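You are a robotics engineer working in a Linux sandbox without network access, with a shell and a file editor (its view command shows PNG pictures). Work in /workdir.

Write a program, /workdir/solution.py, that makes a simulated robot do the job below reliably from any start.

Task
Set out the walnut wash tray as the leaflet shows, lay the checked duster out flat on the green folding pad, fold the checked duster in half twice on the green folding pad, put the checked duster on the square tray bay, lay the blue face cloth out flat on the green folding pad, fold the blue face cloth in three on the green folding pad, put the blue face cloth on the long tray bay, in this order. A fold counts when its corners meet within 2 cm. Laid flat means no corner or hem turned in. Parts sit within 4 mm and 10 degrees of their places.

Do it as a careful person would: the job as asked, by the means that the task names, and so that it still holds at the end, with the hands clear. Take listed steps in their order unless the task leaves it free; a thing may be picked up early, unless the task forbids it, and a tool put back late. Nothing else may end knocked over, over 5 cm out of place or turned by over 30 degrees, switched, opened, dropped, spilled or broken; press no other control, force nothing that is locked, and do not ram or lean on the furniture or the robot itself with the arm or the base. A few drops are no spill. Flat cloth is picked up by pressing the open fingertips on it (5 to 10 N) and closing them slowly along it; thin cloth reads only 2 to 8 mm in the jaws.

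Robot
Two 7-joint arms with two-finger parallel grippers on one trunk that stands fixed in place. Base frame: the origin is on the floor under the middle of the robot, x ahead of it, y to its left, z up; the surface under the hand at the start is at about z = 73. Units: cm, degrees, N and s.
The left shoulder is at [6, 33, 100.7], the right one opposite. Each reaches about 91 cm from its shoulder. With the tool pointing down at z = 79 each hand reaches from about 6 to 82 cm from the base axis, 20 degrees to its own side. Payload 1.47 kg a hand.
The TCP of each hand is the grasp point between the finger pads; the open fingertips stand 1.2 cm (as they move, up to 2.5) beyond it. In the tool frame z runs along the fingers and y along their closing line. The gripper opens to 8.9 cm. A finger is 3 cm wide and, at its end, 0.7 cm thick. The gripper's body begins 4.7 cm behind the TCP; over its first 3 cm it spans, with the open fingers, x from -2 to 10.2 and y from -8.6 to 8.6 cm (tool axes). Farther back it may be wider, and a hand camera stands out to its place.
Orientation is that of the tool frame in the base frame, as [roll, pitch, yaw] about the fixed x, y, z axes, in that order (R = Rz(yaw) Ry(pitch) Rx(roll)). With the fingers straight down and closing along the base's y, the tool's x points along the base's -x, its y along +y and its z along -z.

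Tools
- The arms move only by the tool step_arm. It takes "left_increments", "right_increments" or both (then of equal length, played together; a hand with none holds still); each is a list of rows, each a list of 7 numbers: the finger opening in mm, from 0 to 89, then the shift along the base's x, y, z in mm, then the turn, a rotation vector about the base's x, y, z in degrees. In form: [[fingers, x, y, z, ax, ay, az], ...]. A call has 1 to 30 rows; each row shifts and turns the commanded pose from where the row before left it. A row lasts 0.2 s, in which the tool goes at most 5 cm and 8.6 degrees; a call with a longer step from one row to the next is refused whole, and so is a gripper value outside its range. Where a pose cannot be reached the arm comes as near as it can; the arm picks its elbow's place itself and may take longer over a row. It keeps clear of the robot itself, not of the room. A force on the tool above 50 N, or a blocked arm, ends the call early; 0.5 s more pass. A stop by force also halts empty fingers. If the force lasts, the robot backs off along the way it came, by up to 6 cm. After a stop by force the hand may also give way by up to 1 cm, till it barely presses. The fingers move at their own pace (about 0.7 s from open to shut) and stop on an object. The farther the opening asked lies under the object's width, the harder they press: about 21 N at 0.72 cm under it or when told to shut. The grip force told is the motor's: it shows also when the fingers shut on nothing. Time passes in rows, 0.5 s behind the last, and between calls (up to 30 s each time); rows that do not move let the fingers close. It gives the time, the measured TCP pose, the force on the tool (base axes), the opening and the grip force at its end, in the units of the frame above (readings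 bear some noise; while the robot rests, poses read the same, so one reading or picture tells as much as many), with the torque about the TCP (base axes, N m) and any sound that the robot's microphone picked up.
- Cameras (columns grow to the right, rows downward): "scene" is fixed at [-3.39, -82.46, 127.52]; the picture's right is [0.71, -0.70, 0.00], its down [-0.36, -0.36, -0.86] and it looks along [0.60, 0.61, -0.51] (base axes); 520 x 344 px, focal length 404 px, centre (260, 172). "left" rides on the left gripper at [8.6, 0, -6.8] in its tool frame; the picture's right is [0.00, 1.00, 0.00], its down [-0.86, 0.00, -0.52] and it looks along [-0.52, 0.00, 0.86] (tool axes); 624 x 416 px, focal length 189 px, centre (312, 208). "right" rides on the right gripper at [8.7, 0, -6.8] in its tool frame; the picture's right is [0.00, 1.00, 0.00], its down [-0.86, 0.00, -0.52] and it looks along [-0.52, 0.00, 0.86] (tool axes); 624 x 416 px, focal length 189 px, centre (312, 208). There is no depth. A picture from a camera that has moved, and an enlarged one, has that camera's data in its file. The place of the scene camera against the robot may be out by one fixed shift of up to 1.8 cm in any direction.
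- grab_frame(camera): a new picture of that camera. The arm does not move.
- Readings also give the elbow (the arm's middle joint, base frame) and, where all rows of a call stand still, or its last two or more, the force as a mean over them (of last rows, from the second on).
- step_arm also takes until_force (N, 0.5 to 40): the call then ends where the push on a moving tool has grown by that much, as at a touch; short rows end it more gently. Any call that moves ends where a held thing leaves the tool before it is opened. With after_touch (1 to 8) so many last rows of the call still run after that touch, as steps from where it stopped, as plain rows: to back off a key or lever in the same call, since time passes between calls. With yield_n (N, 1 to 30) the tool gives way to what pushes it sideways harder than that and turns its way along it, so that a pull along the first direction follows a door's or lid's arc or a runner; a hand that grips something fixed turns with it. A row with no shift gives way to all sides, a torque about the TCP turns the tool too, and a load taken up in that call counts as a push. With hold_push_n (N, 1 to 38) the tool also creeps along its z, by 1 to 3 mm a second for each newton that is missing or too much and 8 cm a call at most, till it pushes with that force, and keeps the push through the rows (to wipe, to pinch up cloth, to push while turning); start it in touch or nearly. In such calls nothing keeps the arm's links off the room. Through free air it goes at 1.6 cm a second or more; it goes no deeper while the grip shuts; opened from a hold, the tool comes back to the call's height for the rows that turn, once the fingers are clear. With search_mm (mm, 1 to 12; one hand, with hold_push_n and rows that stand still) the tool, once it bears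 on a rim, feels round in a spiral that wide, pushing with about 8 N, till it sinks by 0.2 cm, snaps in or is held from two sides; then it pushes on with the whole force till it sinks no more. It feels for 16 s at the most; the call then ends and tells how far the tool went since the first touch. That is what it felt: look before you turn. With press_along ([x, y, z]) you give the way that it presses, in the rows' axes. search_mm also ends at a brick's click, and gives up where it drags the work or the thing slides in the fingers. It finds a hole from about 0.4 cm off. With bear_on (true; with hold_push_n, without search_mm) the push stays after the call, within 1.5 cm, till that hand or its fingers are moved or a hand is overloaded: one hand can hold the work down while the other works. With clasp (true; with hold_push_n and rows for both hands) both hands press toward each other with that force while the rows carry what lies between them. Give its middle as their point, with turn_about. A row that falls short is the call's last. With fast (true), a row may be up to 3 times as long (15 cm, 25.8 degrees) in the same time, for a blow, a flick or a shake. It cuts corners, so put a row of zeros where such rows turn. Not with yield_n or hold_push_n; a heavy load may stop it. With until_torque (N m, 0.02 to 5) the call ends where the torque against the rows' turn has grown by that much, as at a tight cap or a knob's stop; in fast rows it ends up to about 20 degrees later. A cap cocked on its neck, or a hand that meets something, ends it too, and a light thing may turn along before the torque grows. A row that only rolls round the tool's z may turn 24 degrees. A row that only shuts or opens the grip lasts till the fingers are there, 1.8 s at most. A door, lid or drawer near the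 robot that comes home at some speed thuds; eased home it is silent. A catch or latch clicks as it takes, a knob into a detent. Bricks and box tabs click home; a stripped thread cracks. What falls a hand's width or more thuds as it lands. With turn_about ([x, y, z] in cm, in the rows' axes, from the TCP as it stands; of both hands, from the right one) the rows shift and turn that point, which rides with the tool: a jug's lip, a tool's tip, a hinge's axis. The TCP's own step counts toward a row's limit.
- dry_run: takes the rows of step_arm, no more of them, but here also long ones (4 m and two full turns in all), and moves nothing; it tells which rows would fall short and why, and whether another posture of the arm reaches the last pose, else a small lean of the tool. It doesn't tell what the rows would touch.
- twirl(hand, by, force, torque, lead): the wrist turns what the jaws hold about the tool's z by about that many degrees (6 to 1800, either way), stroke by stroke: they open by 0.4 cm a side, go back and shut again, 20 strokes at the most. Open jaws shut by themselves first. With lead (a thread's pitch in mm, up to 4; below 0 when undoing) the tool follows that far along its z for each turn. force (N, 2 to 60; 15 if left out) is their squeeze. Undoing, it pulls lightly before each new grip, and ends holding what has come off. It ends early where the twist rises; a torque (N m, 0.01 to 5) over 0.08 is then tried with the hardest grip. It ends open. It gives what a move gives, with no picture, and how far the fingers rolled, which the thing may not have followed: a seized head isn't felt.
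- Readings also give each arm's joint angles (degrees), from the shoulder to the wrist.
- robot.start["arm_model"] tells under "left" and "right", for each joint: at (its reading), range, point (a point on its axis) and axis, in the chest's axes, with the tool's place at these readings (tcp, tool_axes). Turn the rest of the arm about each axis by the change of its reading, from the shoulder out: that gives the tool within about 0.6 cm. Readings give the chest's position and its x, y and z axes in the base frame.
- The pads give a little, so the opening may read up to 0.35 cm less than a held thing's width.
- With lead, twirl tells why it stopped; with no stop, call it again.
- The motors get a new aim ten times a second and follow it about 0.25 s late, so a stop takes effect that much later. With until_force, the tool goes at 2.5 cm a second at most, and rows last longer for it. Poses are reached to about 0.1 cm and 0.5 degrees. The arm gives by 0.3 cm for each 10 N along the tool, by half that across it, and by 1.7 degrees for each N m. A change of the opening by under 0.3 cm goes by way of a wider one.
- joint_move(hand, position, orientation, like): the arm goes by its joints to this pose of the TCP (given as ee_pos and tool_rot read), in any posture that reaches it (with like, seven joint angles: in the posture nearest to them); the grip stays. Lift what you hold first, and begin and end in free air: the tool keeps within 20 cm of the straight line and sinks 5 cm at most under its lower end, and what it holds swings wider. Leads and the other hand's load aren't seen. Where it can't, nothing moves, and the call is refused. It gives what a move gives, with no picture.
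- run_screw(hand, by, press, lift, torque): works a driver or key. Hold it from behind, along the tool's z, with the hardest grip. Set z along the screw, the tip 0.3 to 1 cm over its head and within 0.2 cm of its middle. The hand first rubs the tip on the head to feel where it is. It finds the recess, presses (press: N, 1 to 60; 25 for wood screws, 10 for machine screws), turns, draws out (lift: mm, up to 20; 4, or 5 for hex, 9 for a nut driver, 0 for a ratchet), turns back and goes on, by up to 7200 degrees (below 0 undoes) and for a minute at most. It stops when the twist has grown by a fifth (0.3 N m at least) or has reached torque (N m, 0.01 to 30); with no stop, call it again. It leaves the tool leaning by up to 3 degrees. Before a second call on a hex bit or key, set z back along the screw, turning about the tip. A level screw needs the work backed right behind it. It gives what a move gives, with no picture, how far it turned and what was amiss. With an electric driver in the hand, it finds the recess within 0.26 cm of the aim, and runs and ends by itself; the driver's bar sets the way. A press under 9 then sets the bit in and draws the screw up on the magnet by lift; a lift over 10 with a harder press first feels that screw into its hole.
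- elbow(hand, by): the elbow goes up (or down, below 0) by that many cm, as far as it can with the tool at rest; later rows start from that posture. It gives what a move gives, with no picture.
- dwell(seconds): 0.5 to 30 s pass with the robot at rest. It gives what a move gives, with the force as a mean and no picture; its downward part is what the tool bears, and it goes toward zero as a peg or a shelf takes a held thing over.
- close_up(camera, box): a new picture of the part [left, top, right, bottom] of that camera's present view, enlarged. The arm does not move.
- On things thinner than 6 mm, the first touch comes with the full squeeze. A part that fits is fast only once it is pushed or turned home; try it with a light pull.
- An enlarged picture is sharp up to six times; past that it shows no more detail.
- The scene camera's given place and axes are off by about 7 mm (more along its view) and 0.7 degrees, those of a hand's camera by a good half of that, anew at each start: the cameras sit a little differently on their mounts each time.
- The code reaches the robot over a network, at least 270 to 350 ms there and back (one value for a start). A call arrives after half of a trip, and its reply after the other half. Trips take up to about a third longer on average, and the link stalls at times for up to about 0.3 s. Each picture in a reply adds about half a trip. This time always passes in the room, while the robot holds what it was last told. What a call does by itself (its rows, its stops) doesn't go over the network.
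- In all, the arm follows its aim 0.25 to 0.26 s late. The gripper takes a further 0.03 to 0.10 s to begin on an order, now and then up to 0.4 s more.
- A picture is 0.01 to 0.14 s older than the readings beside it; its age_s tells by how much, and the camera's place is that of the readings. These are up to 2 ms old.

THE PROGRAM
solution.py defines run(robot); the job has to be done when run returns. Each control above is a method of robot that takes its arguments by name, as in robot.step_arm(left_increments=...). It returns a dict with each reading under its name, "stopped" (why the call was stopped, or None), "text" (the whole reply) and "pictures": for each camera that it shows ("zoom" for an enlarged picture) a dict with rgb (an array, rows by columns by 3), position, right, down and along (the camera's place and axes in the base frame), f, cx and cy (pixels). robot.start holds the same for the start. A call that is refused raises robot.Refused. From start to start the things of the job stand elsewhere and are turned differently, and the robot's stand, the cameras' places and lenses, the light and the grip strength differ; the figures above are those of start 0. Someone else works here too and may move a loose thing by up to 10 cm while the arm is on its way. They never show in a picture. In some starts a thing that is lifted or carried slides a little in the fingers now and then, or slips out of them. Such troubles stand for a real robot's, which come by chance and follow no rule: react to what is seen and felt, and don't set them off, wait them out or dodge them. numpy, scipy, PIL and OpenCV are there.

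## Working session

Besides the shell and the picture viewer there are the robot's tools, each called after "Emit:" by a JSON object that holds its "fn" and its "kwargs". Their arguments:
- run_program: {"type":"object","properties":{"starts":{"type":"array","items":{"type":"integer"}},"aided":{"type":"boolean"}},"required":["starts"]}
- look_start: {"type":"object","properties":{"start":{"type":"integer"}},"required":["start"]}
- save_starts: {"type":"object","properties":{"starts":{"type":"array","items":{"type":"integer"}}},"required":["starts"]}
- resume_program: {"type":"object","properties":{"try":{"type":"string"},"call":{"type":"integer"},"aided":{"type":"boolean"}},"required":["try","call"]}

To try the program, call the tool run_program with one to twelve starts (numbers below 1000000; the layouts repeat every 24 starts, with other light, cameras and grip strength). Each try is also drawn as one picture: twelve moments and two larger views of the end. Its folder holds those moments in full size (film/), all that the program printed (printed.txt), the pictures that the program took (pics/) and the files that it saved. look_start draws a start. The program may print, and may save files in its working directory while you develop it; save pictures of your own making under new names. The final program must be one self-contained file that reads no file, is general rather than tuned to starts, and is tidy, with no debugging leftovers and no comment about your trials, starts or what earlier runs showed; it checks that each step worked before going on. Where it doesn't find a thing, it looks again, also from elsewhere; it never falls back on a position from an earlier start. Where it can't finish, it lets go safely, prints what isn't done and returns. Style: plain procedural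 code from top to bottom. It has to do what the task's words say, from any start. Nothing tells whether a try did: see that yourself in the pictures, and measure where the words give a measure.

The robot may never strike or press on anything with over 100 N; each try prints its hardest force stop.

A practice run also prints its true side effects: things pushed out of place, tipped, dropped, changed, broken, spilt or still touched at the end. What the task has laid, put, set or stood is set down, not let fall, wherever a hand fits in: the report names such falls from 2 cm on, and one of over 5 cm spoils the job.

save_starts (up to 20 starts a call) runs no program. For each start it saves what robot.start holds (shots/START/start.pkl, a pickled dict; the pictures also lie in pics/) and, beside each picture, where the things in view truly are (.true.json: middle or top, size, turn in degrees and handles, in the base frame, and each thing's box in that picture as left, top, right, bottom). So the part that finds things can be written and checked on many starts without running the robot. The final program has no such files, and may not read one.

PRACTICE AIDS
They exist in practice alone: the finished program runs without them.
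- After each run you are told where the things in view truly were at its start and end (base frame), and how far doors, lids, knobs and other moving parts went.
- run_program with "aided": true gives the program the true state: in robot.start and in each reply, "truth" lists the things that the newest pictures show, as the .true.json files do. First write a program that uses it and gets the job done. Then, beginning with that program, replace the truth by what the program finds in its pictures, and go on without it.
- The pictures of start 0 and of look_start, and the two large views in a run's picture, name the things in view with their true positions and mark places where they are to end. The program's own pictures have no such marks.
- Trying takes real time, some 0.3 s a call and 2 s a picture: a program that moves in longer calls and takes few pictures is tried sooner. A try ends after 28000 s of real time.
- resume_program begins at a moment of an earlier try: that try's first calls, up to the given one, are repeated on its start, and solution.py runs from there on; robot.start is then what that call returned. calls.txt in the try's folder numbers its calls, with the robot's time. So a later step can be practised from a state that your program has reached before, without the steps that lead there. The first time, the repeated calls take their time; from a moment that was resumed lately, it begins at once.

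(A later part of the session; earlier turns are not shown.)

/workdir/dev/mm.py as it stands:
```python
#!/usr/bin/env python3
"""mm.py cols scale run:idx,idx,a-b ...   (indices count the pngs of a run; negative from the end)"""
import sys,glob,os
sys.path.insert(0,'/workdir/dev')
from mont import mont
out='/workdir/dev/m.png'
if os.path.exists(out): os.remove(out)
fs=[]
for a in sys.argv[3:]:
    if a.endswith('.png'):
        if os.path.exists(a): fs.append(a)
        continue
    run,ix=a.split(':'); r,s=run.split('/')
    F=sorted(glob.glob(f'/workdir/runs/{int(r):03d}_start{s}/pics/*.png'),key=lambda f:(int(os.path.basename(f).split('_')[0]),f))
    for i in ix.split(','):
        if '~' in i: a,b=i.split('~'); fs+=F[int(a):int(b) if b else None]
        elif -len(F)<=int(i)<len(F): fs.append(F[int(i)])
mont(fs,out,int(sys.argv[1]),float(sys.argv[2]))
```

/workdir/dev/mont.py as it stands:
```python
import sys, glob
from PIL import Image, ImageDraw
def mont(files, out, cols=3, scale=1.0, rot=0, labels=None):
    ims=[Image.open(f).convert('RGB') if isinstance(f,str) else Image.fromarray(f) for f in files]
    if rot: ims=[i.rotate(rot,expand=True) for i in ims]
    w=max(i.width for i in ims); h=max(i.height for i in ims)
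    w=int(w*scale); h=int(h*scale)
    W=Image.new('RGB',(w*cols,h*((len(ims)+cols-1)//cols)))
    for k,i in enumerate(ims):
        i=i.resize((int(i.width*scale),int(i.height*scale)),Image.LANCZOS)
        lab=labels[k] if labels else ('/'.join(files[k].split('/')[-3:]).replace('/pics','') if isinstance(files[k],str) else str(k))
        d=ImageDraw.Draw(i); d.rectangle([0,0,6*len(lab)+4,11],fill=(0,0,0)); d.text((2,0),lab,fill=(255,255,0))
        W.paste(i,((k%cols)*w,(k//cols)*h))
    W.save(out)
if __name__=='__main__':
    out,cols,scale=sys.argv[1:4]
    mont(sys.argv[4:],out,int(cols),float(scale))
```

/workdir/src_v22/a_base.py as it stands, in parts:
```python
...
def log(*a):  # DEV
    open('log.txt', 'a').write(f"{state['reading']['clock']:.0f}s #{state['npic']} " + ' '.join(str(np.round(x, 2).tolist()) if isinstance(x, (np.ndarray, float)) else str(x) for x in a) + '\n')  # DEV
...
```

Emit:
{"fn": "run_program", "kwargs": {"starts": [240,241,242,243,244,245,246,247,250,255,256,262], "aided": false}}

```text
start 240: the program ran to its end; ended at 1780 s after 667 calls; force stops 0; side effects: none; picture: runs/026_start240/film.png
truly, at the start (base frame, cm): white soap dish middle [74.2, -0.9, 74.2], turned -75.0 degrees; lilac guest soap middle [70.5, 12.4, 74.2], turned 88.0 degrees; teal tooth mug middle [73.8, -13.5, 77.2], turned -121.0 degrees; green shampoo bottle middle [72.5, -29.0, 76.6], turned -93.0 degrees; orange shower gel bottle middle [74.1, -38.0, 76.6], turned 12.0 degrees; pink lotion bottle middle [71.8, -22.5, 76.6], turned 65.0 degrees; checked duster middle [43.1, 19.0, 74.8]; green folding pad top [50.5, -11.5, 73.3], turned 90.0 degrees; square tray bay top [44.3, -41.2, 73.6], turned 90.0 degrees;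 blue face cloth middle [63.1, 24.0, 75.3]; long tray bay top [50.5, -56.6, 73.6], turned 90.0 degrees; walnut wash tray middle [50.5, -47.5, 73.9], turned -90.0 degrees
truly, at the end (base frame, cm): white soap dish middle [62.6, -37.1, 74.8], turned -90.0 degrees; lilac guest soap middle [62.5, -37.1, 76.0], turned 90.0 degrees; teal tooth mug middle [62.6, -46.9, 77.8], turned -121.0 degrees; green shampoo bottle middle [56.2, -35.1, 77.2], turned -87.0 degrees; orange shower gel bottle middle [56.2, -41.3, 77.2], turned -89.0 degrees; pink lotion bottle middle [56.2, -47.4, 77.2], turned -90.0 degrees; checked duster middle [44.0, -40.7, 74.1]; green folding pad top [50.5, -11.5, 73.3], turned 90.0 degrees; square tray bay top [44.3, -41.2, 73.6], turned 90.0 degrees; blue face cloth middle [47.9, -53.5, 74.5]; long tray bay top [50.5, -56.6, 73.6], turned 90.0 degrees; walnut wash tray middle [50.5, -47.5, 73.9], turned -90.0 degrees
Not done: the blue face cloth sticks out of its bay
Stopped: the tray was not found - not done: the last check of the tray

start 241: the program ran to its end; ended at 1898 s after 735 calls; force stops 0; side effects: none; picture: runs/026_start241/film.png
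truly, at the start (base frame, cm): white soap dish middle [74.7, 0.9, 74.2], turned -101.0 degrees; lilac guest soap middle [73.0, 21.9, 74.2], turned 25.0 degrees; teal tooth mug middle [76.5, -12.9, 77.2], turned -168.0 degrees; green shampoo bottle middle [70.5, -25.4, 76.6], turned -102.0 degrees; orange shower gel bottle middle [70.1, -36.2, 76.6], turned 90.0 degrees; pink lotion bottle middle [80.8, -29.3, 76.6], turned 148.0 degrees; checked duster middle [46.2, 28.5, 75.0]; green folding pad top [50.5, -1.5, 73.3], turned 90.0 degrees; square tray bay top [44.3, -31.2, 73.6], turned 90.0 degrees; blue face cloth middle [62.8, 29.7, 75.2]; long tray bay top [50.5, -46.6, 73.6], turned 90.0 degrees; walnut wash tray middle [50.5, -37.5, 73.9], turned -90.0 degrees
truly, at the end (base frame, cm): white soap dish middle [62.5, -27.1, 74.8], turned -90.0 degrees; lilac guest soap middle [62.4, -26.8, 76.0], turned 90.0 degrees; teal tooth mug middle [62.7, -36.9, 77.8], turned -173.0 degrees; green shampoo bottle middle [56.3, -24.9, 77.2], turned -92.0 degrees; orange shower gel bottle middle [56.2, -31.0, 77.2], turned -97.0 degrees; pink lotion bottle middle [56.3, -37.3, 77.2], turned -90.0 degrees; checked duster middle [44.5, -30.4, 74.1]; green folding pad top [50.5, -1.5, 73.3], turned 90.0 degrees; square tray bay top [44.3, -31.2, 73.6], turned 90.0 degrees; blue face cloth middle [50.2, -47.9, 74.4]; long tray bay top [50.5, -46.6, 73.6], turned 90.0 degrees; walnut wash tray middle [50.5, -37.5, 73.9], turned -90.0 degrees

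start 242: the program ran to its end; ended at 2083 s after 824 calls; force stops 0; side effects: none; picture: runs/026_start242/film.png
truly, at the start (base frame, cm): white soap dish middle [68.3, 12.1, 74.2], turned -98.0 degrees; lilac guest soap middle [62.5, 27.7, 74.2], turned 56.0 degrees; teal tooth mug middle [66.5, -12.3, 77.2], turned -39.0 degrees; green shampoo bottle middle [65.5, -20.2, 76.6], turned -61.0 degrees; orange shower gel bottle middle [61.4, -5.0, 76.6], turned 177.0 degrees; pink lotion bottle middle [65.6, 3.7, 76.6], turned 81.0 degrees; checked duster middle [27.2, 39.6, 75.0]; green folding pad top [40.5, 8.5, 73.3], turned 90.0 degrees; square tray bay top [34.3, -21.2, 73.6], turned 90.0 degrees; blue face cloth middle [45.9, 36.1, 74.8]; long tray bay top [40.5, -36.6, 73.6], turned 90.0 degrees; walnut wash tray middle [40.5, -27.5, 73.9], turned -90.0 degrees
truly, at the end (base frame, cm): white soap dish middle [52.5, -17.2, 74.8], turned -90.0 degrees; lilac guest soap middle [52.4, -17.1, 76.0], turned 90.0 degrees; teal tooth mug middle [52.6, -27.1, 77.8], turned -39.0 degrees; green shampoo bottle middle [46.3, -15.1, 77.2], turned -93.0 degrees; orange shower gel bottle middle [46.2, -21.3, 77.2], turned -95.0 degrees; pink lotion bottle middle [46.2, -27.5, 77.2], turned -97.0 degrees; checked duster middle [42.4, 8.0, 73.5]; green folding pad top [40.5, 8.5, 73.3], turned 90.0 degrees; square tray bay top [34.2, -21.2, 73.6], turned 90.0 degrees; blue face cloth middle [45.9, 36.1, 74.8]; long tray bay top [40.5, -36.6, 73.6], turned 90.0 degrees; walnut wash tray middle [40.5, -27.5, 73.9], turned -90.0 degrees
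Stopped: the checked duster would not lie flat - not done: checked duster, blue face cloth

start 243: the program ran to its end; ended at 2104 s after 818 calls; force stops 0; side effects: none; picture: runs/026_start243/film.png
truly, at the start (base frame, cm): white soap dish middle [71.1, -2.7, 74.2], turned -87.0 degrees; lilac guest soap middle [70.3, 11.2, 74.2], turned 56.0 degrees; teal tooth mug middle [68.9, -14.0, 77.2], turned -161.0 degrees; green shampoo bottle middle [69.6, -42.3, 76.6], turned -92.0 degrees; orange shower gel bottle middle [70.7, -27.0, 76.6], turned 104.0 degrees; pink lotion bottle middle [75.4, -37.1, 76.6], turned -172.0 degrees; checked duster middle [35.9, 15.7, 75.4]; green folding pad top [45.5, -6.5, 73.3], turned 90.0 degrees; square tray bay top [39.3, -36.2, 73.6], turned 90.0 degrees; blue face cloth middle [58.1, 25.8, 75.0]; long tray bay top [45.5, -51.6, 73.6], turned 90.0 degrees; walnut wash tray middle [45.5, -42.5, 73.9], turned -90.0 degrees; wash tray leaflet middle [86.4, -10.6, 86.3], turned -91.0 degrees
truly, at the end (base frame, cm): white soap dish middle [57.6, -32.1, 74.8], turned -90.0 degrees; lilac guest soap middle [57.6, -32.3, 76.0], turned 90.0 degrees; teal tooth mug middle [57.6, -41.9, 77.8], turned -160.0 degrees; green shampoo bottle middle [51.2, -30.0, 77.2], turned -91.0 degrees; orange shower gel bottle middle [51.4, -36.3, 77.2], turned -89.0 degrees; pink lotion bottle middle [51.4, -42.4, 77.2], turned -89.0 degrees; checked duster middle [39.3, -35.6, 74.0]; green folding pad top [45.5, -6.5, 73.3], turned 90.0 degrees; square tray bay top [39.3, -36.2, 73.6], turned 90.0 degrees; blue face cloth middle [43.0, -52.1, 74.9]; long tray bay top [45.5, -51.6, 73.6], turned 90.0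 degrees; walnut wash tray middle [45.5, -42.5, 73.9], turned -90.0 degrees
Not done: the corners of the blue face cloth do not meet

start 244: the program ran to its end; ended at 1276 s after 479 calls; force stops 0; side effects: none; picture: runs/026_start244/film.png
truly, at the start (base frame, cm): white soap dish middle [68.6, 9.7, 74.2], turned 95.0 degrees; lilac guest soap middle [70.3, -6.7, 74.2], turned 148.0 degrees; teal tooth mug middle [71.3, -29.8, 77.2], turned 175.0 degrees; green shampoo bottle middle [67.7, -20.2, 76.6], turned -129.0 degrees; orange shower gel bottle middle [67.0, -39.1, 76.6], turned -18.0 degrees; pink lotion bottle middle [73.1, 1.1, 76.6], turned 86.0 degrees; checked duster middle [40.0, 30.1, 75.2]; green folding pad top [45.5, -1.5, 73.3], turned 90.0 degrees; square tray bay top [39.3, -31.2, 73.6], turned 90.0 degrees; blue face cloth middle [65.7, 31.2, 74.9]; long tray bay top [45.5, -46.6, 73.6], turned 90.0 degrees
truly, at the end (base frame, cm): white soap dish middle [57.5, -27.0, 74.8], turned 90.0 degrees; lilac guest soap middle [57.7, -27.0, 76.0], turned 90.0 degrees; teal tooth mug middle [57.6, -36.9, 77.8], turned 179.0 degrees; green shampoo bottle middle [51.3, -25.0, 77.2], turned -90.0 degrees; orange shower gel bottle middle [51.4, -31.2, 77.2], turned -92.0 degrees; pink lotion bottle middle [51.4, -37.4, 77.2], turned -97.0 degrees; checked duster middle [39.6, -30.7, 74.2]; green folding pad top [45.5, -1.5, 73.3], turned 90.0 degrees; square tray bay top [39.3, -31.2, 73.6], turned 90.0 degrees; blue face cloth middle [45.2, -47.4, 74.3]; long tray bay top [45.5, -46.6, 73.6], turned 90.0 degrees; walnut wash tray middle [45.5, -37.5, 73.9], turned -90.0 degrees

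start 245: the program ran to its end; ended at 448 s after 223 calls; force stops 0; side effects: none; picture: runs/026_start245/film.png
truly, at the start (base frame, cm): white soap dish middle [63.7, -1.0, 74.2], turned -78.0 degrees; lilac guest soap middle [64.8, 14.9, 74.2], turned -172.0 degrees; teal tooth mug middle [64.5, -15.6, 77.2], turned -166.0 degrees; green shampoo bottle middle [67.9, -23.6, 76.6], turned 143.0 degrees; orange shower gel bottle middle [59.9, -36.1, 76.6], turned -115.0 degrees; pink lotion bottle middle [71.8, -34.2, 76.6], turned -104.0 degrees; checked duster middle [27.2, 24.7, 74.5]; green folding pad top [40.5, -1.5, 73.3], turned 90.0 degrees; square tray bay top [34.3, -31.2, 73.6], turned 90.0 degrees; blue face cloth middle [50.0, 35.5, 74.9]; long tray bay top [40.5, -46.6, 73.6], turned 90.0 degrees; walnut wash tray middle [40.5, -37.5, 73.9], turned -90.0 degrees; wash tray leaflet middle [82.1, -2.0, 86.3], turned -88.0 degrees
truly, at the end (base frame, cm): white soap dish middle [52.6, -27.0, 74.8], turned -90.0 degrees; lilac guest soap middle [52.4, -26.9, 76.0], turned -90.0 degrees; teal tooth mug middle [52.6, -37.0, 77.8], turned -166.0 degrees; green shampoo bottle middle [67.9, -23.6, 76.6], turned 143.0 degrees; orange shower gel bottle middle [59.9, -36.1, 76.6], turned -115.0 degrees; pink lotion bottle middle [65.7, -30.3, 74.5], turned -119.0 degrees; checked duster middle [27.2, 24.7, 74.5]; green folding pad top [40.5, -1.5, 73.3], turned 90.0 degrees; square tray bay top [34.3, -31.2, 73.6], turned 90.0 degrees; blue face cloth middle [50.0, 35.5, 74.9]; long tray bay top [40.5, -46.6, 73.6], turned 90.0 degrees; walnut wash tray middle [40.5, -37.5, 73.9], turned -90.0 degrees
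Stopped: the pink lotion bottle is not in its place - not done: the wash tray, checked duster, blue face cloth

start 246: the program ran to its end; ended at 1686 s after 620 calls; force stops 0; side effects: none; picture: runs/026_start246/film.png
truly, at the start (base frame, cm): white soap dish middle [64.3, -10.0, 74.2], turned 43.0 degrees; lilac guest soap middle [64.3, 14.9, 74.2], turned 59.0 degrees; teal tooth mug middle [70.3, -34.8, 77.2], turned 148.0 degrees; green shampoo bottle middle [59.6, -46.0, 76.6], turned 169.0 degrees; orange shower gel bottle middle [62.0, -34.5, 76.6], turned -148.0 degrees; pink lotion bottle middle [63.5, -25.3, 76.6], turned -48.0 degrees; checked duster middle [28.4, 24.2, 75.0]; green folding pad top [40.5, -6.5, 73.3], turned 90.0 degrees; square tray bay top [34.3, -36.2, 73.6], turned 90.0 degrees; blue face cloth middle [51.2, 27.5, 75.4]; long tray bay top [40.5, -51.6, 73.6], turned 90.0 degrees; walnut wash tray middle [40.5, -42.5, 73.9], turned -90.0 degrees; wash tray leaflet middle [82.4, -7.6, 86.3], turned -89.0 degrees
truly, at the end (base frame, cm): white soap dish middle [52.6, -32.2, 74.8], turned 90.0 degrees; lilac guest soap middle [52.5, -32.3, 76.0], turned 90.0 degrees; teal tooth mug middle [52.6, -42.1, 77.8], turned 148.0 degrees; green shampoo bottle middle [46.2, -30.1, 77.2], turned -91.0 degrees; orange shower gel bottle middle [46.2, -36.3, 77.2], turned -92.0 degrees; pink lotion bottle middle [46.4, -42.5, 77.2], turned -94.0 degrees; checked duster middle [34.6, -35.5, 74.0]; green folding pad top [40.5, -6.5, 73.3], turned 90.0 degrees; square tray bay top [34.3, -36.2, 73.6], turned 90.0 degrees; blue face cloth middle [40.0, -53.1, 74.5]; long tray bay top [40.5, -51.6, 73.6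], turned 90.0 degrees; walnut wash tray middle [40.5, -42.5, 73.9], turned -90.0 degrees

start 247: the program ran to its end; ended at 2077 s after 800 calls; force stops 0; side effects: none; picture: runs/026_start247/film.png
truly, at the start (base frame, cm): white soap dish middle [70.5, 9.1, 74.2], turned 20.0 degrees; lilac guest soap middle [72.4, 22.8, 74.2], turned -38.0 degrees; teal tooth mug middle [72.5, -7.2, 77.2], turned -80.0 degrees; green shampoo bottle middle [67.2, -22.5, 76.6], turned -173.0 degrees; orange shower gel bottle middle [70.0, -39.1, 76.6], turned -28.0 degrees; pink lotion bottle middle [66.6, -16.6, 76.6], turned 102.0 degrees; checked duster middle [37.4, 34.1, 74.8]; green folding pad top [45.5, 3.5, 73.3], turned 90.0 degrees; square tray bay top [39.3, -26.2, 73.6], turned 90.0 degrees; blue face cloth middle [57.0, 33.1, 75.1]; long tray bay top [45.5, -41.6, 73.6], turned 90.0 degrees; walnut wash tray middle [45.5, -32.5, 73.9], turned -90.0 degrees
truly, at the end (base frame, cm): white soap dish middle [57.5, -22.1, 74.8], turned 90.0 degrees; lilac guest soap middle [57.4, -22.1, 76.0], turned -90.0 degrees; teal tooth mug middle [57.6, -32.1, 77.8], turned -79.0 degrees; green shampoo bottle middle [51.2, -20.0, 77.2], turned -89.0 degrees; orange shower gel bottle middle [51.2, -26.3, 77.2], turned -89.0 degrees; pink lotion bottle middle [51.3, -32.5, 77.2], turned -86.0 degrees; checked duster middle [38.2, -26.3, 74.2]; green folding pad top [45.5, 3.5, 73.3], turned 90.0 degrees; square tray bay top [39.3, -26.2, 73.6], turned 90.0 degrees; blue face cloth middle [45.2, -42.2, 74.3]; long tray bay top [45.5, -41.6, 73.6], turned 90.0 degrees; walnut wash tray middle [45.5, -32.5, 73.9], turned -90.0 degrees

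start 250: the program ran to its end; ended at 2111 s after 928 calls; force stops 0; side effects: none; picture: runs/026_start250/film.png
truly, at the start (base frame, cm): white soap dish middle [69.2, 15.5, 74.2], turned -91.0 degrees; lilac guest soap middle [68.0, 28.3, 74.2], turned -153.0 degrees; teal tooth mug middle [68.7, 5.5, 77.2], turned -169.0 degrees; green shampoo bottle middle [65.4, -18.7, 76.6], turned -118.0 degrees; orange shower gel bottle middle [67.2, -8.1, 76.6], turned 25.0 degrees; pink lotion bottle middle [71.5, -22.2, 76.6], turned 118.0 degrees; checked duster middle [34.0, 35.1, 75.4]; green folding pad top [45.5, 8.5, 73.3], turned 90.0 degrees; square tray bay top [39.3, -21.2, 73.6], turned 90.0 degrees; blue face cloth middle [57.3, 44.7, 75.0]; long tray bay top [45.5, -36.6, 73.6], turned 90.0 degrees; walnut wash tray middle [45.5, -27.5, 73.9], turned -90.0 degrees
truly, at the end (base frame, cm): white soap dish middle [59.4, -17.1, 74.8], turned -91.0 degrees; lilac guest soap middle [59.2, -17.0, 76.0], turned -91.0 degrees; teal tooth mug middle [59.2, -26.9, 77.8], turned -170.0 degrees; green shampoo bottle middle [52.8, -15.8, 77.4], turned -81.0 degrees; orange shower gel bottle middle [53.0, -21.0, 77.2], turned -88.0 degrees; pink lotion bottle middle [52.8, -27.3, 77.2], turned -87.0 degrees; checked duster middle [40.7, -20.2, 74.0]; green folding pad top [45.5, 8.5, 73.3], turned 90.0 degrees; square tray bay top [41.0, -20.8, 73.6], turned 89.0 degrees; blue face cloth middle [46.6, -36.6, 74.5]; long tray bay top [46.9, -36.3, 73.6], turned 89.0 degrees; walnut wash tray middle [47.1, -27.2, 73.9], turned -91.0 degrees
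Stopped: the green shampoo bottle is not in its place - not done: the last check of the tray

start 255: the program ran to its end; ended at 2025 s after 770 calls; force stops 0; side effects: none; picture: runs/026_start255/film.png
truly, at the start (base frame, cm): white soap dish middle [74.0, 14.0, 74.2], turned -99.0 degrees; lilac guest soap middle [74.9, 30.2, 74.2], turned -43.0 degrees; teal tooth mug middle [72.7, 2.6, 77.2], turned -93.0 degrees; green shampoo bottle middle [70.3, -13.8, 76.6], turned -130.0 degrees; orange shower gel bottle middle [69.8, -5.8, 76.6], turned -35.0 degrees; pink lotion bottle middle [77.5, -11.1, 76.6], turned 18.0 degrees; checked duster middle [34.3, 34.3, 72.8]; green folding pad top [50.5, 8.5, 73.3], turned 90.0 degrees; square tray bay top [44.3, -21.2, 73.6], turned 90.0 degrees; blue face cloth middle [59.0, 43.8, 75.1]; long tray bay top [50.5, -36.6, 73.6], turned 90.0 degrees; walnut wash tray middle [50.5, -27.5, 73.9], turned -90.0 degrees
truly, at the end (base frame, cm): white soap dish middle [62.5, -17.2, 74.8], turned -90.0 degrees; lilac guest soap middle [62.4, -17.2, 76.0], turned -90.0 degrees; teal tooth mug middle [62.7, -27.1, 77.8], turned -93.0 degrees; green shampoo bottle middle [56.2, -15.1, 77.2], turned -88.0 degrees; orange shower gel bottle middle [56.2, -21.3, 77.2], turned -88.0 degrees; pink lotion bottle middle [56.2, -27.5, 77.2], turned -92.0 degrees; checked duster middle [43.9, -20.8, 74.2]; green folding pad top [50.5, 8.5, 73.3], turned 90.0 degrees; square tray bay top [44.3, -21.2, 73.6], turned 90.0 degrees; blue face cloth middle [50.0, -37.4, 74.2]; long tray bay top [50.5, -36.6, 73.6], turned 90.0 degrees; walnut wash tray middle [50.5, -27.5, 73.9], turned -90.0 degrees

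start 256: the program ran to its end; ended at 2103 s after 785 calls; force stops 0; side effects: none; picture: runs/026_start256/film.png
truly, at the start (base frame, cm): white soap dish middle [68.4, 10.1, 74.2], turned 90.0 degrees; lilac guest soap middle [60.2, 11.5, 74.2], turned -99.0 degrees; teal tooth mug middle [61.2, -1.8, 77.2], turned 90.0 degrees; green shampoo bottle middle [63.3, 22.8, 76.6], turned 120.0 degrees; orange shower gel bottle middle [68.1, -3.9, 76.6], turned -165.0 degrees; pink lotion bottle middle [61.7, -23.9, 76.6], turned -76.0 degrees; checked duster middle [37.4, 40.0, 74.7]; green folding pad top [40.5, 8.5, 73.3], turned 90.0 degrees; square tray bay top [34.3, -21.2, 73.6], turned 90.0 degrees; blue face cloth middle [53.7, 42.4, 74.8]; long tray bay top [40.5, -36.6, 73.6], turned 90.0 degrees; walnut wash tray middle [40.5, -27.5, 73.9], turned -90.0 degrees
truly, at the end (base frame, cm): white soap dish middle [52.6, -17.1, 74.8], turned 90.0 degrees; lilac guest soap middle [52.4, -17.1, 76.0], turned -90.0 degrees; teal tooth mug middle [52.6, -26.9, 77.8], turned 90.0 degrees; green shampoo bottle middle [46.2, -14.9, 77.2], turned -88.0 degrees; orange shower gel bottle middle [46.2, -21.1, 77.2], turned -90.0 degrees; pink lotion bottle middle [46.4, -27.5, 77.2], turned -91.0 degrees; checked duster middle [34.2, -20.4, 74.2]; green folding pad top [40.5, 8.5, 73.3], turned 90.0 degrees; square tray bay top [34.3, -21.2, 73.6], turned 90.0 degrees; blue face cloth middle [40.1, -36.0, 74.8]; long tray bay top [40.5, -36.6, 73.6], turned 90.0 degrees; walnut wash tray middle [40.5, -27.5, 73.9], turned -90.0 degrees
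Not done: the corners of the blue face cloth do not meet
Stopped: the tray was not found - not done: the last check of the tray

start 262: the program ran to its end; ended at 1878 s after 720 calls; force stops 0; side effects: none; picture: runs/026_start262/film.png
truly, at the start (base frame, cm): white soap dish middle [75.2, 8.2, 74.2], turned -83.0 degrees; lilac guest soap middle [75.4, 18.2, 74.2], turned -156.0 degrees; teal tooth mug middle [76.7, -2.0, 77.2], turned 38.0 degrees; green shampoo bottle middle [77.5, -31.7, 76.6], turned -106.0 degrees; orange shower gel bottle middle [70.9, -9.1, 76.6], turned 172.0 degrees; pink lotion bottle middle [70.7, -16.5, 76.6], turned -92.0 degrees; checked duster middle [39.6, 30.5, 74.6]; green folding pad top [50.5, 3.5, 73.3], turned 90.0 degrees; square tray bay top [44.3, -26.2, 73.6], turned 90.0 degrees; blue face cloth middle [60.5, 32.4, 75.2]; long tray bay top [50.5, -41.6, 73.6], turned 90.0 degrees; walnut wash tray middle [50.5, -32.5, 73.9], turned -90.0 degrees
truly, at the end (base frame, cm): white soap dish middle [62.5, -22.1, 74.8], turned -90.0 degrees; lilac guest soap middle [62.4, -21.9, 76.0], turned -90.0 degrees; teal tooth mug middle [62.6, -31.9, 77.8], turned 39.0 degrees; green shampoo bottle middle [56.2, -20.0, 77.2], turned -91.0 degrees; orange shower gel bottle middle [56.2, -26.1, 77.2], turned -92.0 degrees; pink lotion bottle middle [56.2, -32.3, 77.2], turned -91.0 degrees; checked duster middle [44.0, -25.5, 74.1]; green folding pad top [50.5, 3.5, 73.3], turned 90.0 degrees; square tray bay top [44.3, -26.2, 73.6], turned 90.0 degrees; blue face cloth middle [50.0, -42.5, 74.2]; long tray bay top [50.5, -41.6, 73.6], turned 90.0 degrees; walnut wash tray middle [50.5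, -32.5, 73.9], turned -90.0 degrees
```

```bash
cd /workdir; cat > dev/sm.py <<'E'
"""sm.py run [starts]: one-line history of the cloth work"""
import re,glob,sys
run=int(sys.argv[1])
for f in sorted(glob.glob(f'/workdir/runs/{run:03d}_start*/log.txt'),key=lambda f:int(re.search(r'start(\d+)',f).group(1))):
    s=re.search(r'start(\d+)',f).group(1)
    if len(sys.argv)>2 and s not in sys.argv[2:]: continue
    o=[]; L=open(f).read().split('\n'); on=False; last=None
    for l in L:
        m=re.match(r'(\d+)s #(\d+) (.*)',l)
        if not m: continue
        t,n,x=m.groups()
        if x.startswith('[tray]'): on=True; o.append(f'T{t}')
        if not on:
            if x.startswith('TROUBLE'): o.append('!'+x[8:40])
            continue
        if x.startswith('LOOK'):
            a=re.search(r'area (\d+) sides (\[.*?\]) gaps (\[.*?\])',x); last=(a.group(1),a.group(2).replace(', ',' '),max(eval(a.group(3))),n); o.append(a.group(1))
        elif x.startswith('FOLDED'): o[-1:]=[f'{last[0]}{last[1]}g{last[2]}#{last[3]} u={x.split()[1]}']
        elif x.startswith('PUT'): o[-1:]=[f'PUT {last[0]}{last[1]}g{last[2]}#{last[3]} u,o,s={",".join(x.split()[1:])}']
        elif x.startswith('FOLD'): o.append(f'\n      {t}s FOLD-{x[5]}')
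        elif x[:4] in('HEAP','RELA','VREL','SMOO','MISS'): o.append(x[0] if x[0]!='S' else 's')
        elif x.startswith('TROUBLE'): o.append('!'+x[8:40]+'!')
        elif x.startswith('far hem'): o.append(x[8:].replace(', ',' '))
        elif x.startswith('[end]'): o.append(f'END{t} '+x.split()[1])
    print(s,*o)
E
python3 dev/sm.py 26
```

```text
240 T672 189 H 589 V 562 H 666 s 764 
      950s FOLD-c 208[14.6 14.7 14.2 14.4]g0.6#82 u=-0.53 PUT 197[14.0 13.5 14.3 14.5]g0.8#87 u,o,s=-0.5,-1.8,0.0 119 H 523 V 618 
      1205s FOLD-b [13.8 14.0] 224[25.9 8.2 25.1 9.5]g0.7#101 u=0.33 224 H 446 V 452 H 457 R 607 s 610 s 634 
      1643s FOLD-b [13.4 13.5] 222[8.7 25.5 8.6 26.9]g0.9#135 u=-0.14 PUT 229[25.7 8.6 26.0 9.3]g1.2#140 u,o,s=0.1,3.72,4.9 END1780 rt=4228
241 T676 165 H 646 V M !the left hand did not get there! 633 R 723 s 769 
      880s FOLD-c 204[14.5 14.5 13.9 14.3]g0.3#75 u=-0.71 PUT 193[13.6 13.9 14.1 14.0]g0.4#80 u,o,s=-0.5,-1.91,0.0 130 H 343 V 605 s 618 s 626 
      1194s FOLD-b [13.4 13.2] 210[25.6 7.9 27.5 8.5]g1.4#97 u=0.53 211 H 476 V 597 s 599 R 593 s 627 
      1489s FOLD-b [14.0 14.0] 201[25.4 8.0 24.7 8.2]g0.4#120 u=-0.57 PUT 192[9.1 24.3 7.9 22.3]g1.7#125 u,o,s=0.72,-0.55,0.0 197 H 525 V 604 s 623 
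      1786s FOLD-b [14.1 14.2] 220[25.3 8.3 24.8 9.4]g0.5#146 u=0.15 PUT 208[8.5 25.1 9.3 23.5]g1.5#151 u,o,s=0.16,-0.44,0.0 END1898 rt=4402
242 !the lilac guest soap is not in t !stopped in row 7 (left hand): th !stopped in row 3 (right hand): t !stopped in row 8 (right hand): t T715 161 152 H 612 620 H 284 H 666 s 733 s 768 
      1080s FOLD-c 201[14.2 12.9 14.9 15.2]g1.0#105 u=0.1 201 H 168 H 621 V 752 s 751 s 765 s 755 R M 717 s 723 V M 661 s 675 R M 647 V 715 s 726 R M 714 s 728 V 716 s 766 s 770 s 768 R 718 s 758 s 763 s 764 V 741 s 770 s 776 s 772 R 751 s 770 END2083 rt=4859
243 T615 185 169 H 643 V 736 s 762 s 746 s 763 R 717 s 768 s 777 
      877s FOLD-c 207[14.5 14.5 14.2 14.5]g0.4#80 u=-0.69 PUT 191[13.8 13.5 14.0 14.0]g0.2#85 u,o,s=-0.39,-2.15,0.0 134 H 498 V 599 s 605 s 608 R 584 s 621 s 615 s 627 
      1264s FOLD-b [13.6 13.6] 205[25.7 8.2 24.7 8.2]g1.1#111 u=-0.24 PUT 173[25.0 10.8 21.8 4.9]g3.2#116 u,o,s=2.45,-1.23,0.0 178 H M 529 V 558 s 608 s 620 
      1534s FOLD-b [13.6 14.0] 220[25.6 8.4 24.8 9.2]g0.7#132 u=0.01 PUT 195[9.2 24.4 7.5 23.5]g1.9#139 u,o,s=0.56,-1.94,0.0 200 H 547 s 600 V 594 s 599 R 592 s 597 V 605 s 601 R 608 s 607 s 631 
      1967s FOLD-b [14.3 13.9] 219[8.7 25.1 8.8 25.2]g0.4#162 u=-0.4 PUT 180[7.6 23.7 8.4 21.9]g2.0#167 u,o,s=1.05,-1.63,0.0 END2104 rt=4655
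244 T653 152 H 663 s 711 V M 676 s 678 R M 766 
      901s FOLD-c 204[14.6 14.9 13.7 14.0]g0.7#76 u=-0.3 PUT 195[14.1 13.6 14.1 14.2]g0.4#81 u,o,s=-0.58,-2.02,0.0 184 H 568 s 626 
      1166s FOLD-b [13.0 13.3] 207[26.4 8.1 25.8 7.7]g0.4#98 u=-0.44 PUT 196[8.3 24.7 7.9 23.6]g1.2#103 u,o,s=-0.1,-1.26,0.0 END1275 rt=2644
245 !stopped in row 6 (right hand): t !the pink lotion bottle lies wher !the pink lotion bottle lies wher !the pink lotion bottle lies wher !the pink lotion bottle lies wher !the pink lotion bottle lies wher !the pink lotion bottle lies wher !the pink lotion bottle lies wher !the pink lotion bottle lies wher !the pink lotion bottle lies wher
246 T625 177 180 H 561 V 630 R 689 s 745 
      845s FOLD-c 201[14.3 14.5 13.9 14.0]g0.5#76 u=-0.74 PUT 197[14.0 13.7 14.3 14.2]g0.6#81 u,o,s=-0.66,-1.79,0.0 135 H 593 s 627 
      1126s FOLD-b [13.1 13.0] 207[26.3 7.6 25.7 8.4]g0.6#101 u=-0.3 PUT 198[7.9 24.9 9.1 22.8]g1.5#106 u,o,s=0.22,0.25,0.0 201 H 287 H 462 V 577 s 606 s 602 R 585 s 626 
      1570s FOLD-b [13.5 13.0] 203[8.0 25.7 7.8 25.9]g0.6#132 u=-0.54 PUT 208[8.9 24.6 8.8 23.3]g1.5#137 u,o,s=0.2,-0.47,0.0 END1686 rt=3864
247 T677 174 164 H 446 V 734 s 759 s 763 s 748 R 608 H 584 V 591 H M 572 R 698 s 762 s 770 
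      1263s FOLD-c 203[14.8 14.0 13.8 14.7]g1.0#99 u=-0.35 PUT 195[14.4 13.6 13.9 14.1]g0.6#104 u,o,s=-0.58,-1.06,0.0 131 H M 280 H 268 H 283 H 278 H 565 s 630 
      1964s FOLD-b [13.1 13.3] 215[25.8 8.0 26.0 8.9]g0.8#156 u=-0.26 PUT 199[8.4 26.4 7.9 23.6]g1.3#161 u,o,s=-0.04,-1.64,0.0 END2076 rt=5088
250 !stopped in row 5 (right hand): t !stopped in row 2 (right hand): t T796 162 162 H 678 s 771 s 779 
      949s FOLD-c 208[14.2 13.8 14.9 15.0]g0.7#84 u=-0.2 PUT 196[13.7 13.9 14.3 14.2]g0.9#89 u,o,s=-0.44,-1.87,0.0 140 H 295 H 529 V 604 s 619 
      1300s FOLD-b [13.9 13.9] 232[25.2 9.4 25.2 9.1]g0.4#112 u=0.19 232 H 510 V 619 s 623 
      1495s FOLD-b [13.2 13.2] 207[8.2 25.5 7.8 26.6]g0.3#127 u=-0.42 PUT 188[25.0 7.0 23.7 8.4]g1.1#132 u,o,s=0.27,-1.64,0.0 !the green shampoo bottle was not! !the green shampoo bottle was not! !the green shampoo bottle was not! !the green shampoo bottle was not! !the green shampoo bottle was not! !the green shampoo bottle was not! !the green shampoo bottle was not! !the green shampoo bottle was not! !the green shampoo bottle was not! !the green shampoo bottle was not! END2111 rt=3974
255 T678 150 166 H 647 V M 733 s 742 s 719 R 726 s 745 s 764 
      947s FOLD-c 204[14.2 14.1 14.3 14.8]g0.8#79 u=-0.45 PUT 194[14.1 13.3 14.0 14.4]g0.8#84 u,o,s=-0.33,-2.15,0.0 135 H 521 V 551 s 621 s 625 s 629 R 599 s 630 s 636 s 636 V 630 s 633 s 638 s 637 R 616 s 635 s 637 s 638 V 605 s 630 s 632 s 632 R 620 s 636 s 638 s 638 V 625 s 634 s 638 s 636 R 612 s 634 s 637 s 637 V 613 s 628 
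      1911s FOLD-b [14.0 13.9] 223[8.7 25.7 9.1 24.8]g0.4#137 u=-0.08 PUT 211[8.1 25.2 9.6 23.6]g1.0#142 u,o,s=0.4,-1.17,0.0 END2025 rt=4265
256 !the lilac guest soap is not in t T687 323 H M 599 V 640 R M 694 s 747 s 735 V M 762 
      989s FOLD-c 202[14.5 14.4 14.1 14.2]g0.9#80 u=-0.44 PUT 198[14.4 13.8 14.1 14.1]g1.0#87 u,o,s=-0.28,-1.62,0.0 142 H 582 s 623 
      1229s FOLD-b [13.9 13.9] 210[9.0 25.6 7.9 24.7]g0.6#101 u=-0.22 PUT 203[9.3 24.3 8.3 22.7]g1.2#106 u,o,s=0.31,-1.38,0.0 208 H 513 V 505 H 293 H 586 s 601 R 591 s 614 
      1749s FOLD-b [13.9 14.2] 206[24.7 8.2 25.3 8.2]g0.4#139 u=-0.78 PUT 203[22.4 7.7 22.9 10.8]g1.2#144 u,o,s=1.6,-1.61,0.0 209 H 572 s 616 
      1980s FOLD-b [13.2 13.6] 204[25.9 7.7 26.3 7.9]g0.2#158 u=-0.44 PUT 266[10.9 25.1 16.5 18.7]g3.5#163 u,o,s=7.29,2.74,0.0 END2103 rt=4717
262 T599 218 221 H 556 V 715 s 765 
      780s FOLD-c 206[14.4 14.0 15.2 14.1]g0.8#75 u=0.0 206 H 326 H 630 V 220 H M 568 R M !the left hand did not get there! 548 H 643 V 724 s 765 
      1432s FOLD-c 201[14.0 14.1 14.5 14.3]g0.5#118 u=-0.73 PUT 192[14.2 13.5 13.8 14.0]g0.5#123 u,o,s=-0.43,-1.85,0.0 146 H !the cloth is not in the jaws! 122 H 553 s 613 s 629 s 632 
      1771s FOLD-b [14.1 14.0] 223[25.0 8.6 25.4 9.1]g0.4#146 u=-0.07 PUT 204[8.0 24.3 9.2 23.9]g1.3#151 u,o,s=-0.01,-1.08,0.0 END1877 rt=4580
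```

```bash
cd /workdir; cat > dev/put.py <<'E'
"""put.py run letter [starts]: mm args: folded, lifted, bay top, bay side"""
import re,glob,sys
run=int(sys.argv[1]); which=sys.argv[2]; offs=[int(a) for a in sys.argv[3].split(',')]
for f in sorted(glob.glob(f'/workdir/runs/{run:03d}_start*/log.txt')):
    s=re.search(r'start(\d+)',f).group(1)
    if len(sys.argv)>4 and s not in sys.argv[4:]: continue
    cur=None
    for l in open(f):
        m=re.match(r'(\d+)s #(\d+) (\S+) ?(.*)',l)
        if not m: continue
        if m.group(3)=='FOLD': cur=m.group(4)[0]
        if m.group(3)=='FOLDED': fo=int(m.group(2))-1
        if m.group(3)=='PUT' and cur==which:
            n=int(m.group(2))-1; idx=[fo,fo+1,n-1,n,n+1]; print(f'{run}/{s}:'+','.join(str(idx[k]) for k in offs),end=' ')
E
python3 dev/mm.py 6 0.49 $(python3 dev/put.py 26 b 2,3,4 240 241 243 244 246)
```

```text
(no output)
```

View /workdir/dev/m.png

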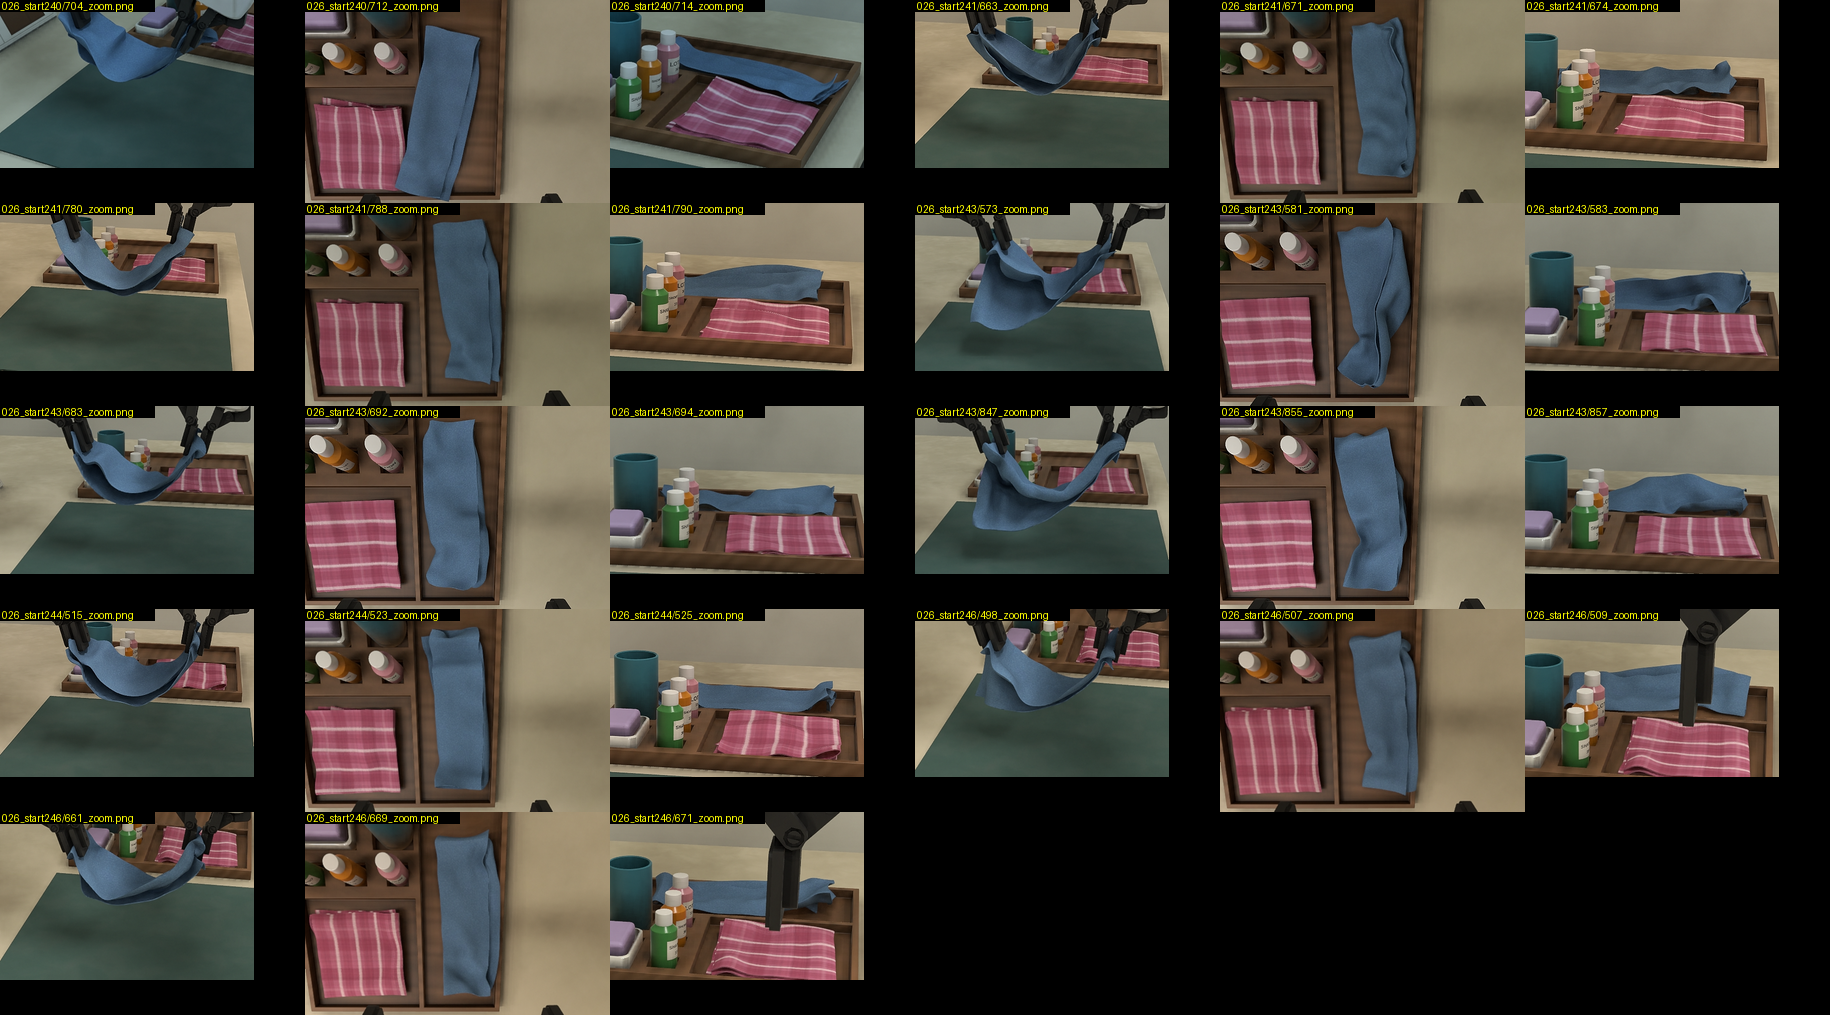

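```bash
cd /workdir; python3 dev/mm.py 6 0.49 $(python3 dev/put.py 26 b 2,3,4 247 250 255 256 262); for v in 14 15 16 17 18 19; do echo "== v$v"; grep -h -A2 '^def .*\(bay\|three\|tray\|carry\|strip\)' src_v$v/c_cloth.py 2>/dev/null | grep -v '^--' | grep 'def\|"""' | cut -c1-220; done
```

```text
== v14
== v15
def fold_in_three(cloth, line):
    """The cloth is lifted a third of the way along and that crease is laid on the far hem: three layers in one move."""
def bay_middle(bay):
def put_in_square_bay(cloth, line):
    """Both hands take the duster by its last crease and lay it into the bay, drawing it towards the robot."""
def put_in_long_bay(cloth, line):
    """The right hand takes the strip by its far end and lays it along the bay."""
== v16
def bay_middle(bay):
def draw_into_square_bay(cloth, line):
    """The right hand lifts the duster's last crease and draws it over the tray's rim, the other edge trailing."""
def sling_into_bay(cloth, line, way, bay):
    """The hands take the folded cloth by two opposite edges, the right hand the one that faces that way, and carry it sagging between them."""
def put_in_long_bay(cloth, line):
    """The right hand takes the strip by its far end and lays it along the bay."""
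== v17
def fold_in_three(cloth, line):
    """The cloth is lifted a third of the way along and that crease is laid on the far hem: three layers in one move."""
def bay_middle(bay):
def draw_into_square_bay(cloth, line):
    """The right hand lifts the duster's last crease and draws it over the tray's rim, the other edge trailing."""
def sling_into_bay(cloth, line, way, bay):
    """The hands take the folded cloth by two opposite edges, the right hand the one that faces that way, and carry it sagging between them."""
== v18
def fold_in_three(cloth, line):
    """The cloth is lifted a third of the way along and that crease is laid on the far hem: three layers in one move."""
def bay_middle(bay):
def draw_into_square_bay(cloth, line):
    """The right hand lifts the duster's last crease and draws it over the tray's rim, the other edge trailing."""
def sling_into_long_bay(cloth, line):
    """The hands take the strip by its two ends and carry it sagging between them.
    If the bay is far for the left hand, that takes its end off the middle and stops as near as it can."""
== v19
def fold_strip_like_a_book(cloth, line, inset):
def fold_in_three(cloth, line):
    """The cloth is lifted a third of the way along and that crease is laid on the far hem: three layers in one move."""
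def bay_middle(bay):
def draw_into_square_bay(cloth, line, way):
    """The right hand lifts the duster's last crease, which faces that way, and draws it over the tray's rim, the other edge trailing."""
def sling_into_long_bay(cloth, line):
    """The hands take the strip by its two ends and carry it sagging between them.
    If the bay is far for the left hand, that takes its end off the middle and stops as near as it can."""
```

View /workdir/dev/m.png

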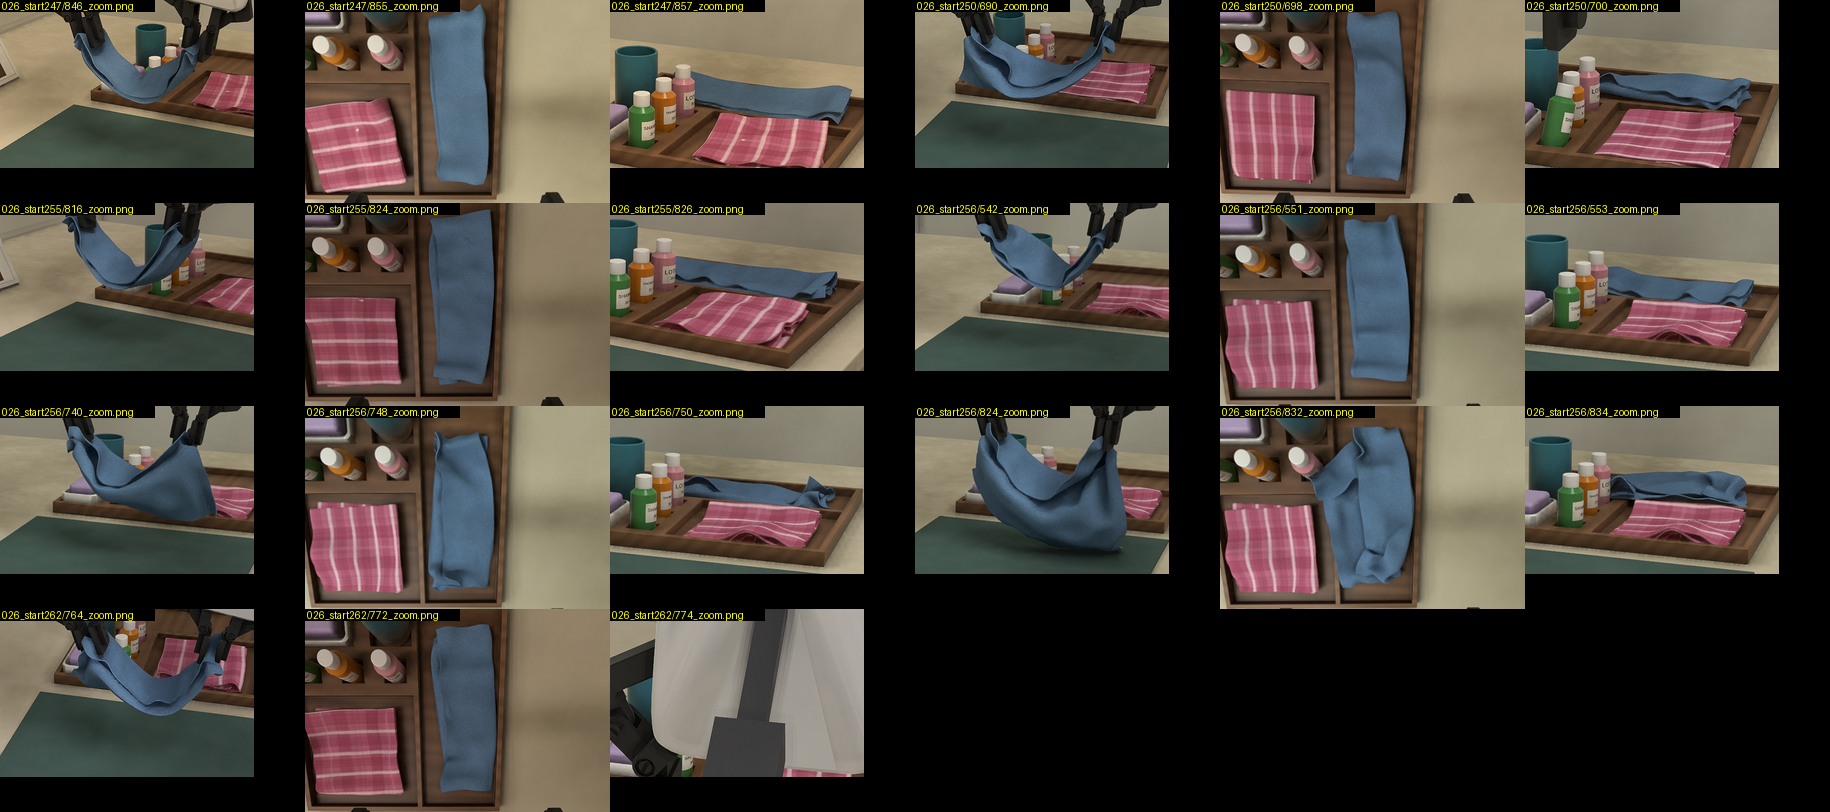

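```bash
cd /workdir; python3 - <<'E' > /tmp/args
import re
for s in (12,10,6,7,11):
    T=open(f'/workdir/runs/025_start{s}/log.txt').read()
    for m in list(re.finditer(r'#(\d+) \[lifted\]',T))[:3]:
        n=int(m.group(1))-1; print(f'25/{s}:{n-1},{n-2},{n}',end=' ')
E
python3 dev/mm.py 9 0.34 $(cat /tmp/args); for s in 12 10 6 7 11; do grep -h "SLING\|pinched" runs/025_start$s/log.txt | sed -n '/SLING/,$p' | sed 's/rt=[0-9]* //; s/\[[-0-9., ]*\]//g' | cut -d' ' -f3- | tr '\n' ' '; echo; done;  for s in 240 241 243 244 246 247 250 255 256 262; do echo -n "$s "; grep -h "lifted" runs/026_start$s/log.txt | sed 's/rt=[0-9]* //; s/\[[-0-9., ]*\]//g' | cut -d' ' -f4- | tr '\n' '|'; echo; done
```

```text
SLING (4.2, 0.2, 9, 0.9, 1) [pinched] L w0.77 R w0.3 SLING (4.2, 0.1, 9, 0.9, 2) [pinched] L w0.42 R w0.27 SLING (4.2, 0.2, 9, 0.9, 0) [pinched] L w0.76 R w0.89 
SLING (4.2, 0.1, 9, 0.9, 1) [pinched] L w1.0 R w1.11 SLING (4.2, 0.2, 9, 0.9, 2) [pinched] L w0.32 R w0.98 SLING (4.2, 0.1, 9, 0.9, 0) [pinched] L w0.67 R w0.37 
SLING (4.2, 0.2, 9, 0.9, 1) [pinched] L w1.1 R w1.18 SLING (4.2, 0.1, 9, 0.9, 2) [pinched] L w0.73 R w0.83 SLING (4.2, 0.2, 9, 0.9, 0) [pinched] L w0.66 R w0.93 
SLING (4.2, 0.1, 9, 0.9, 1) [pinched] L w0.33 R w0.55 SLING (4.2, 0.2, 9, 0.9, 2) [pinched] L w0.45 R w0.62 SLING (4.2, 0.1, 9, 0.9, 0) [pinched] L w1.18 R w0.48 
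SLING (4.2, 0.2, 9, 0.7, 1) [pinched] L w0.38 R w0.34 SLING (4.2, 0.1, 9, 0.7, 2) [pinched] L w0.42 R w0.37 SLING (4.2, 0.2, 9, 0.7, 0) [pinched] L w0.68 R w1.17 
240 L w0.43 R w0.36|
241 L w0.75 R w0.49|L w0.35 R w0.33|
243 L w0.4 R w1.16|L w0.7 R w0.38|L w0.76 R w1.1|
244 L w0.85 R w0.4|
246 L w1.25 R w0.66|L w0.65 R w0.66|
247 L w1.15 R w1.04|
250 L w0.97 R w0.49|
255 L w1.12 R w0.97|
256 L w1.17 R w0.67|L w1.14 R w0.39|L w0.24 R w0.47|
262 L w1.2 R w1.14|
```

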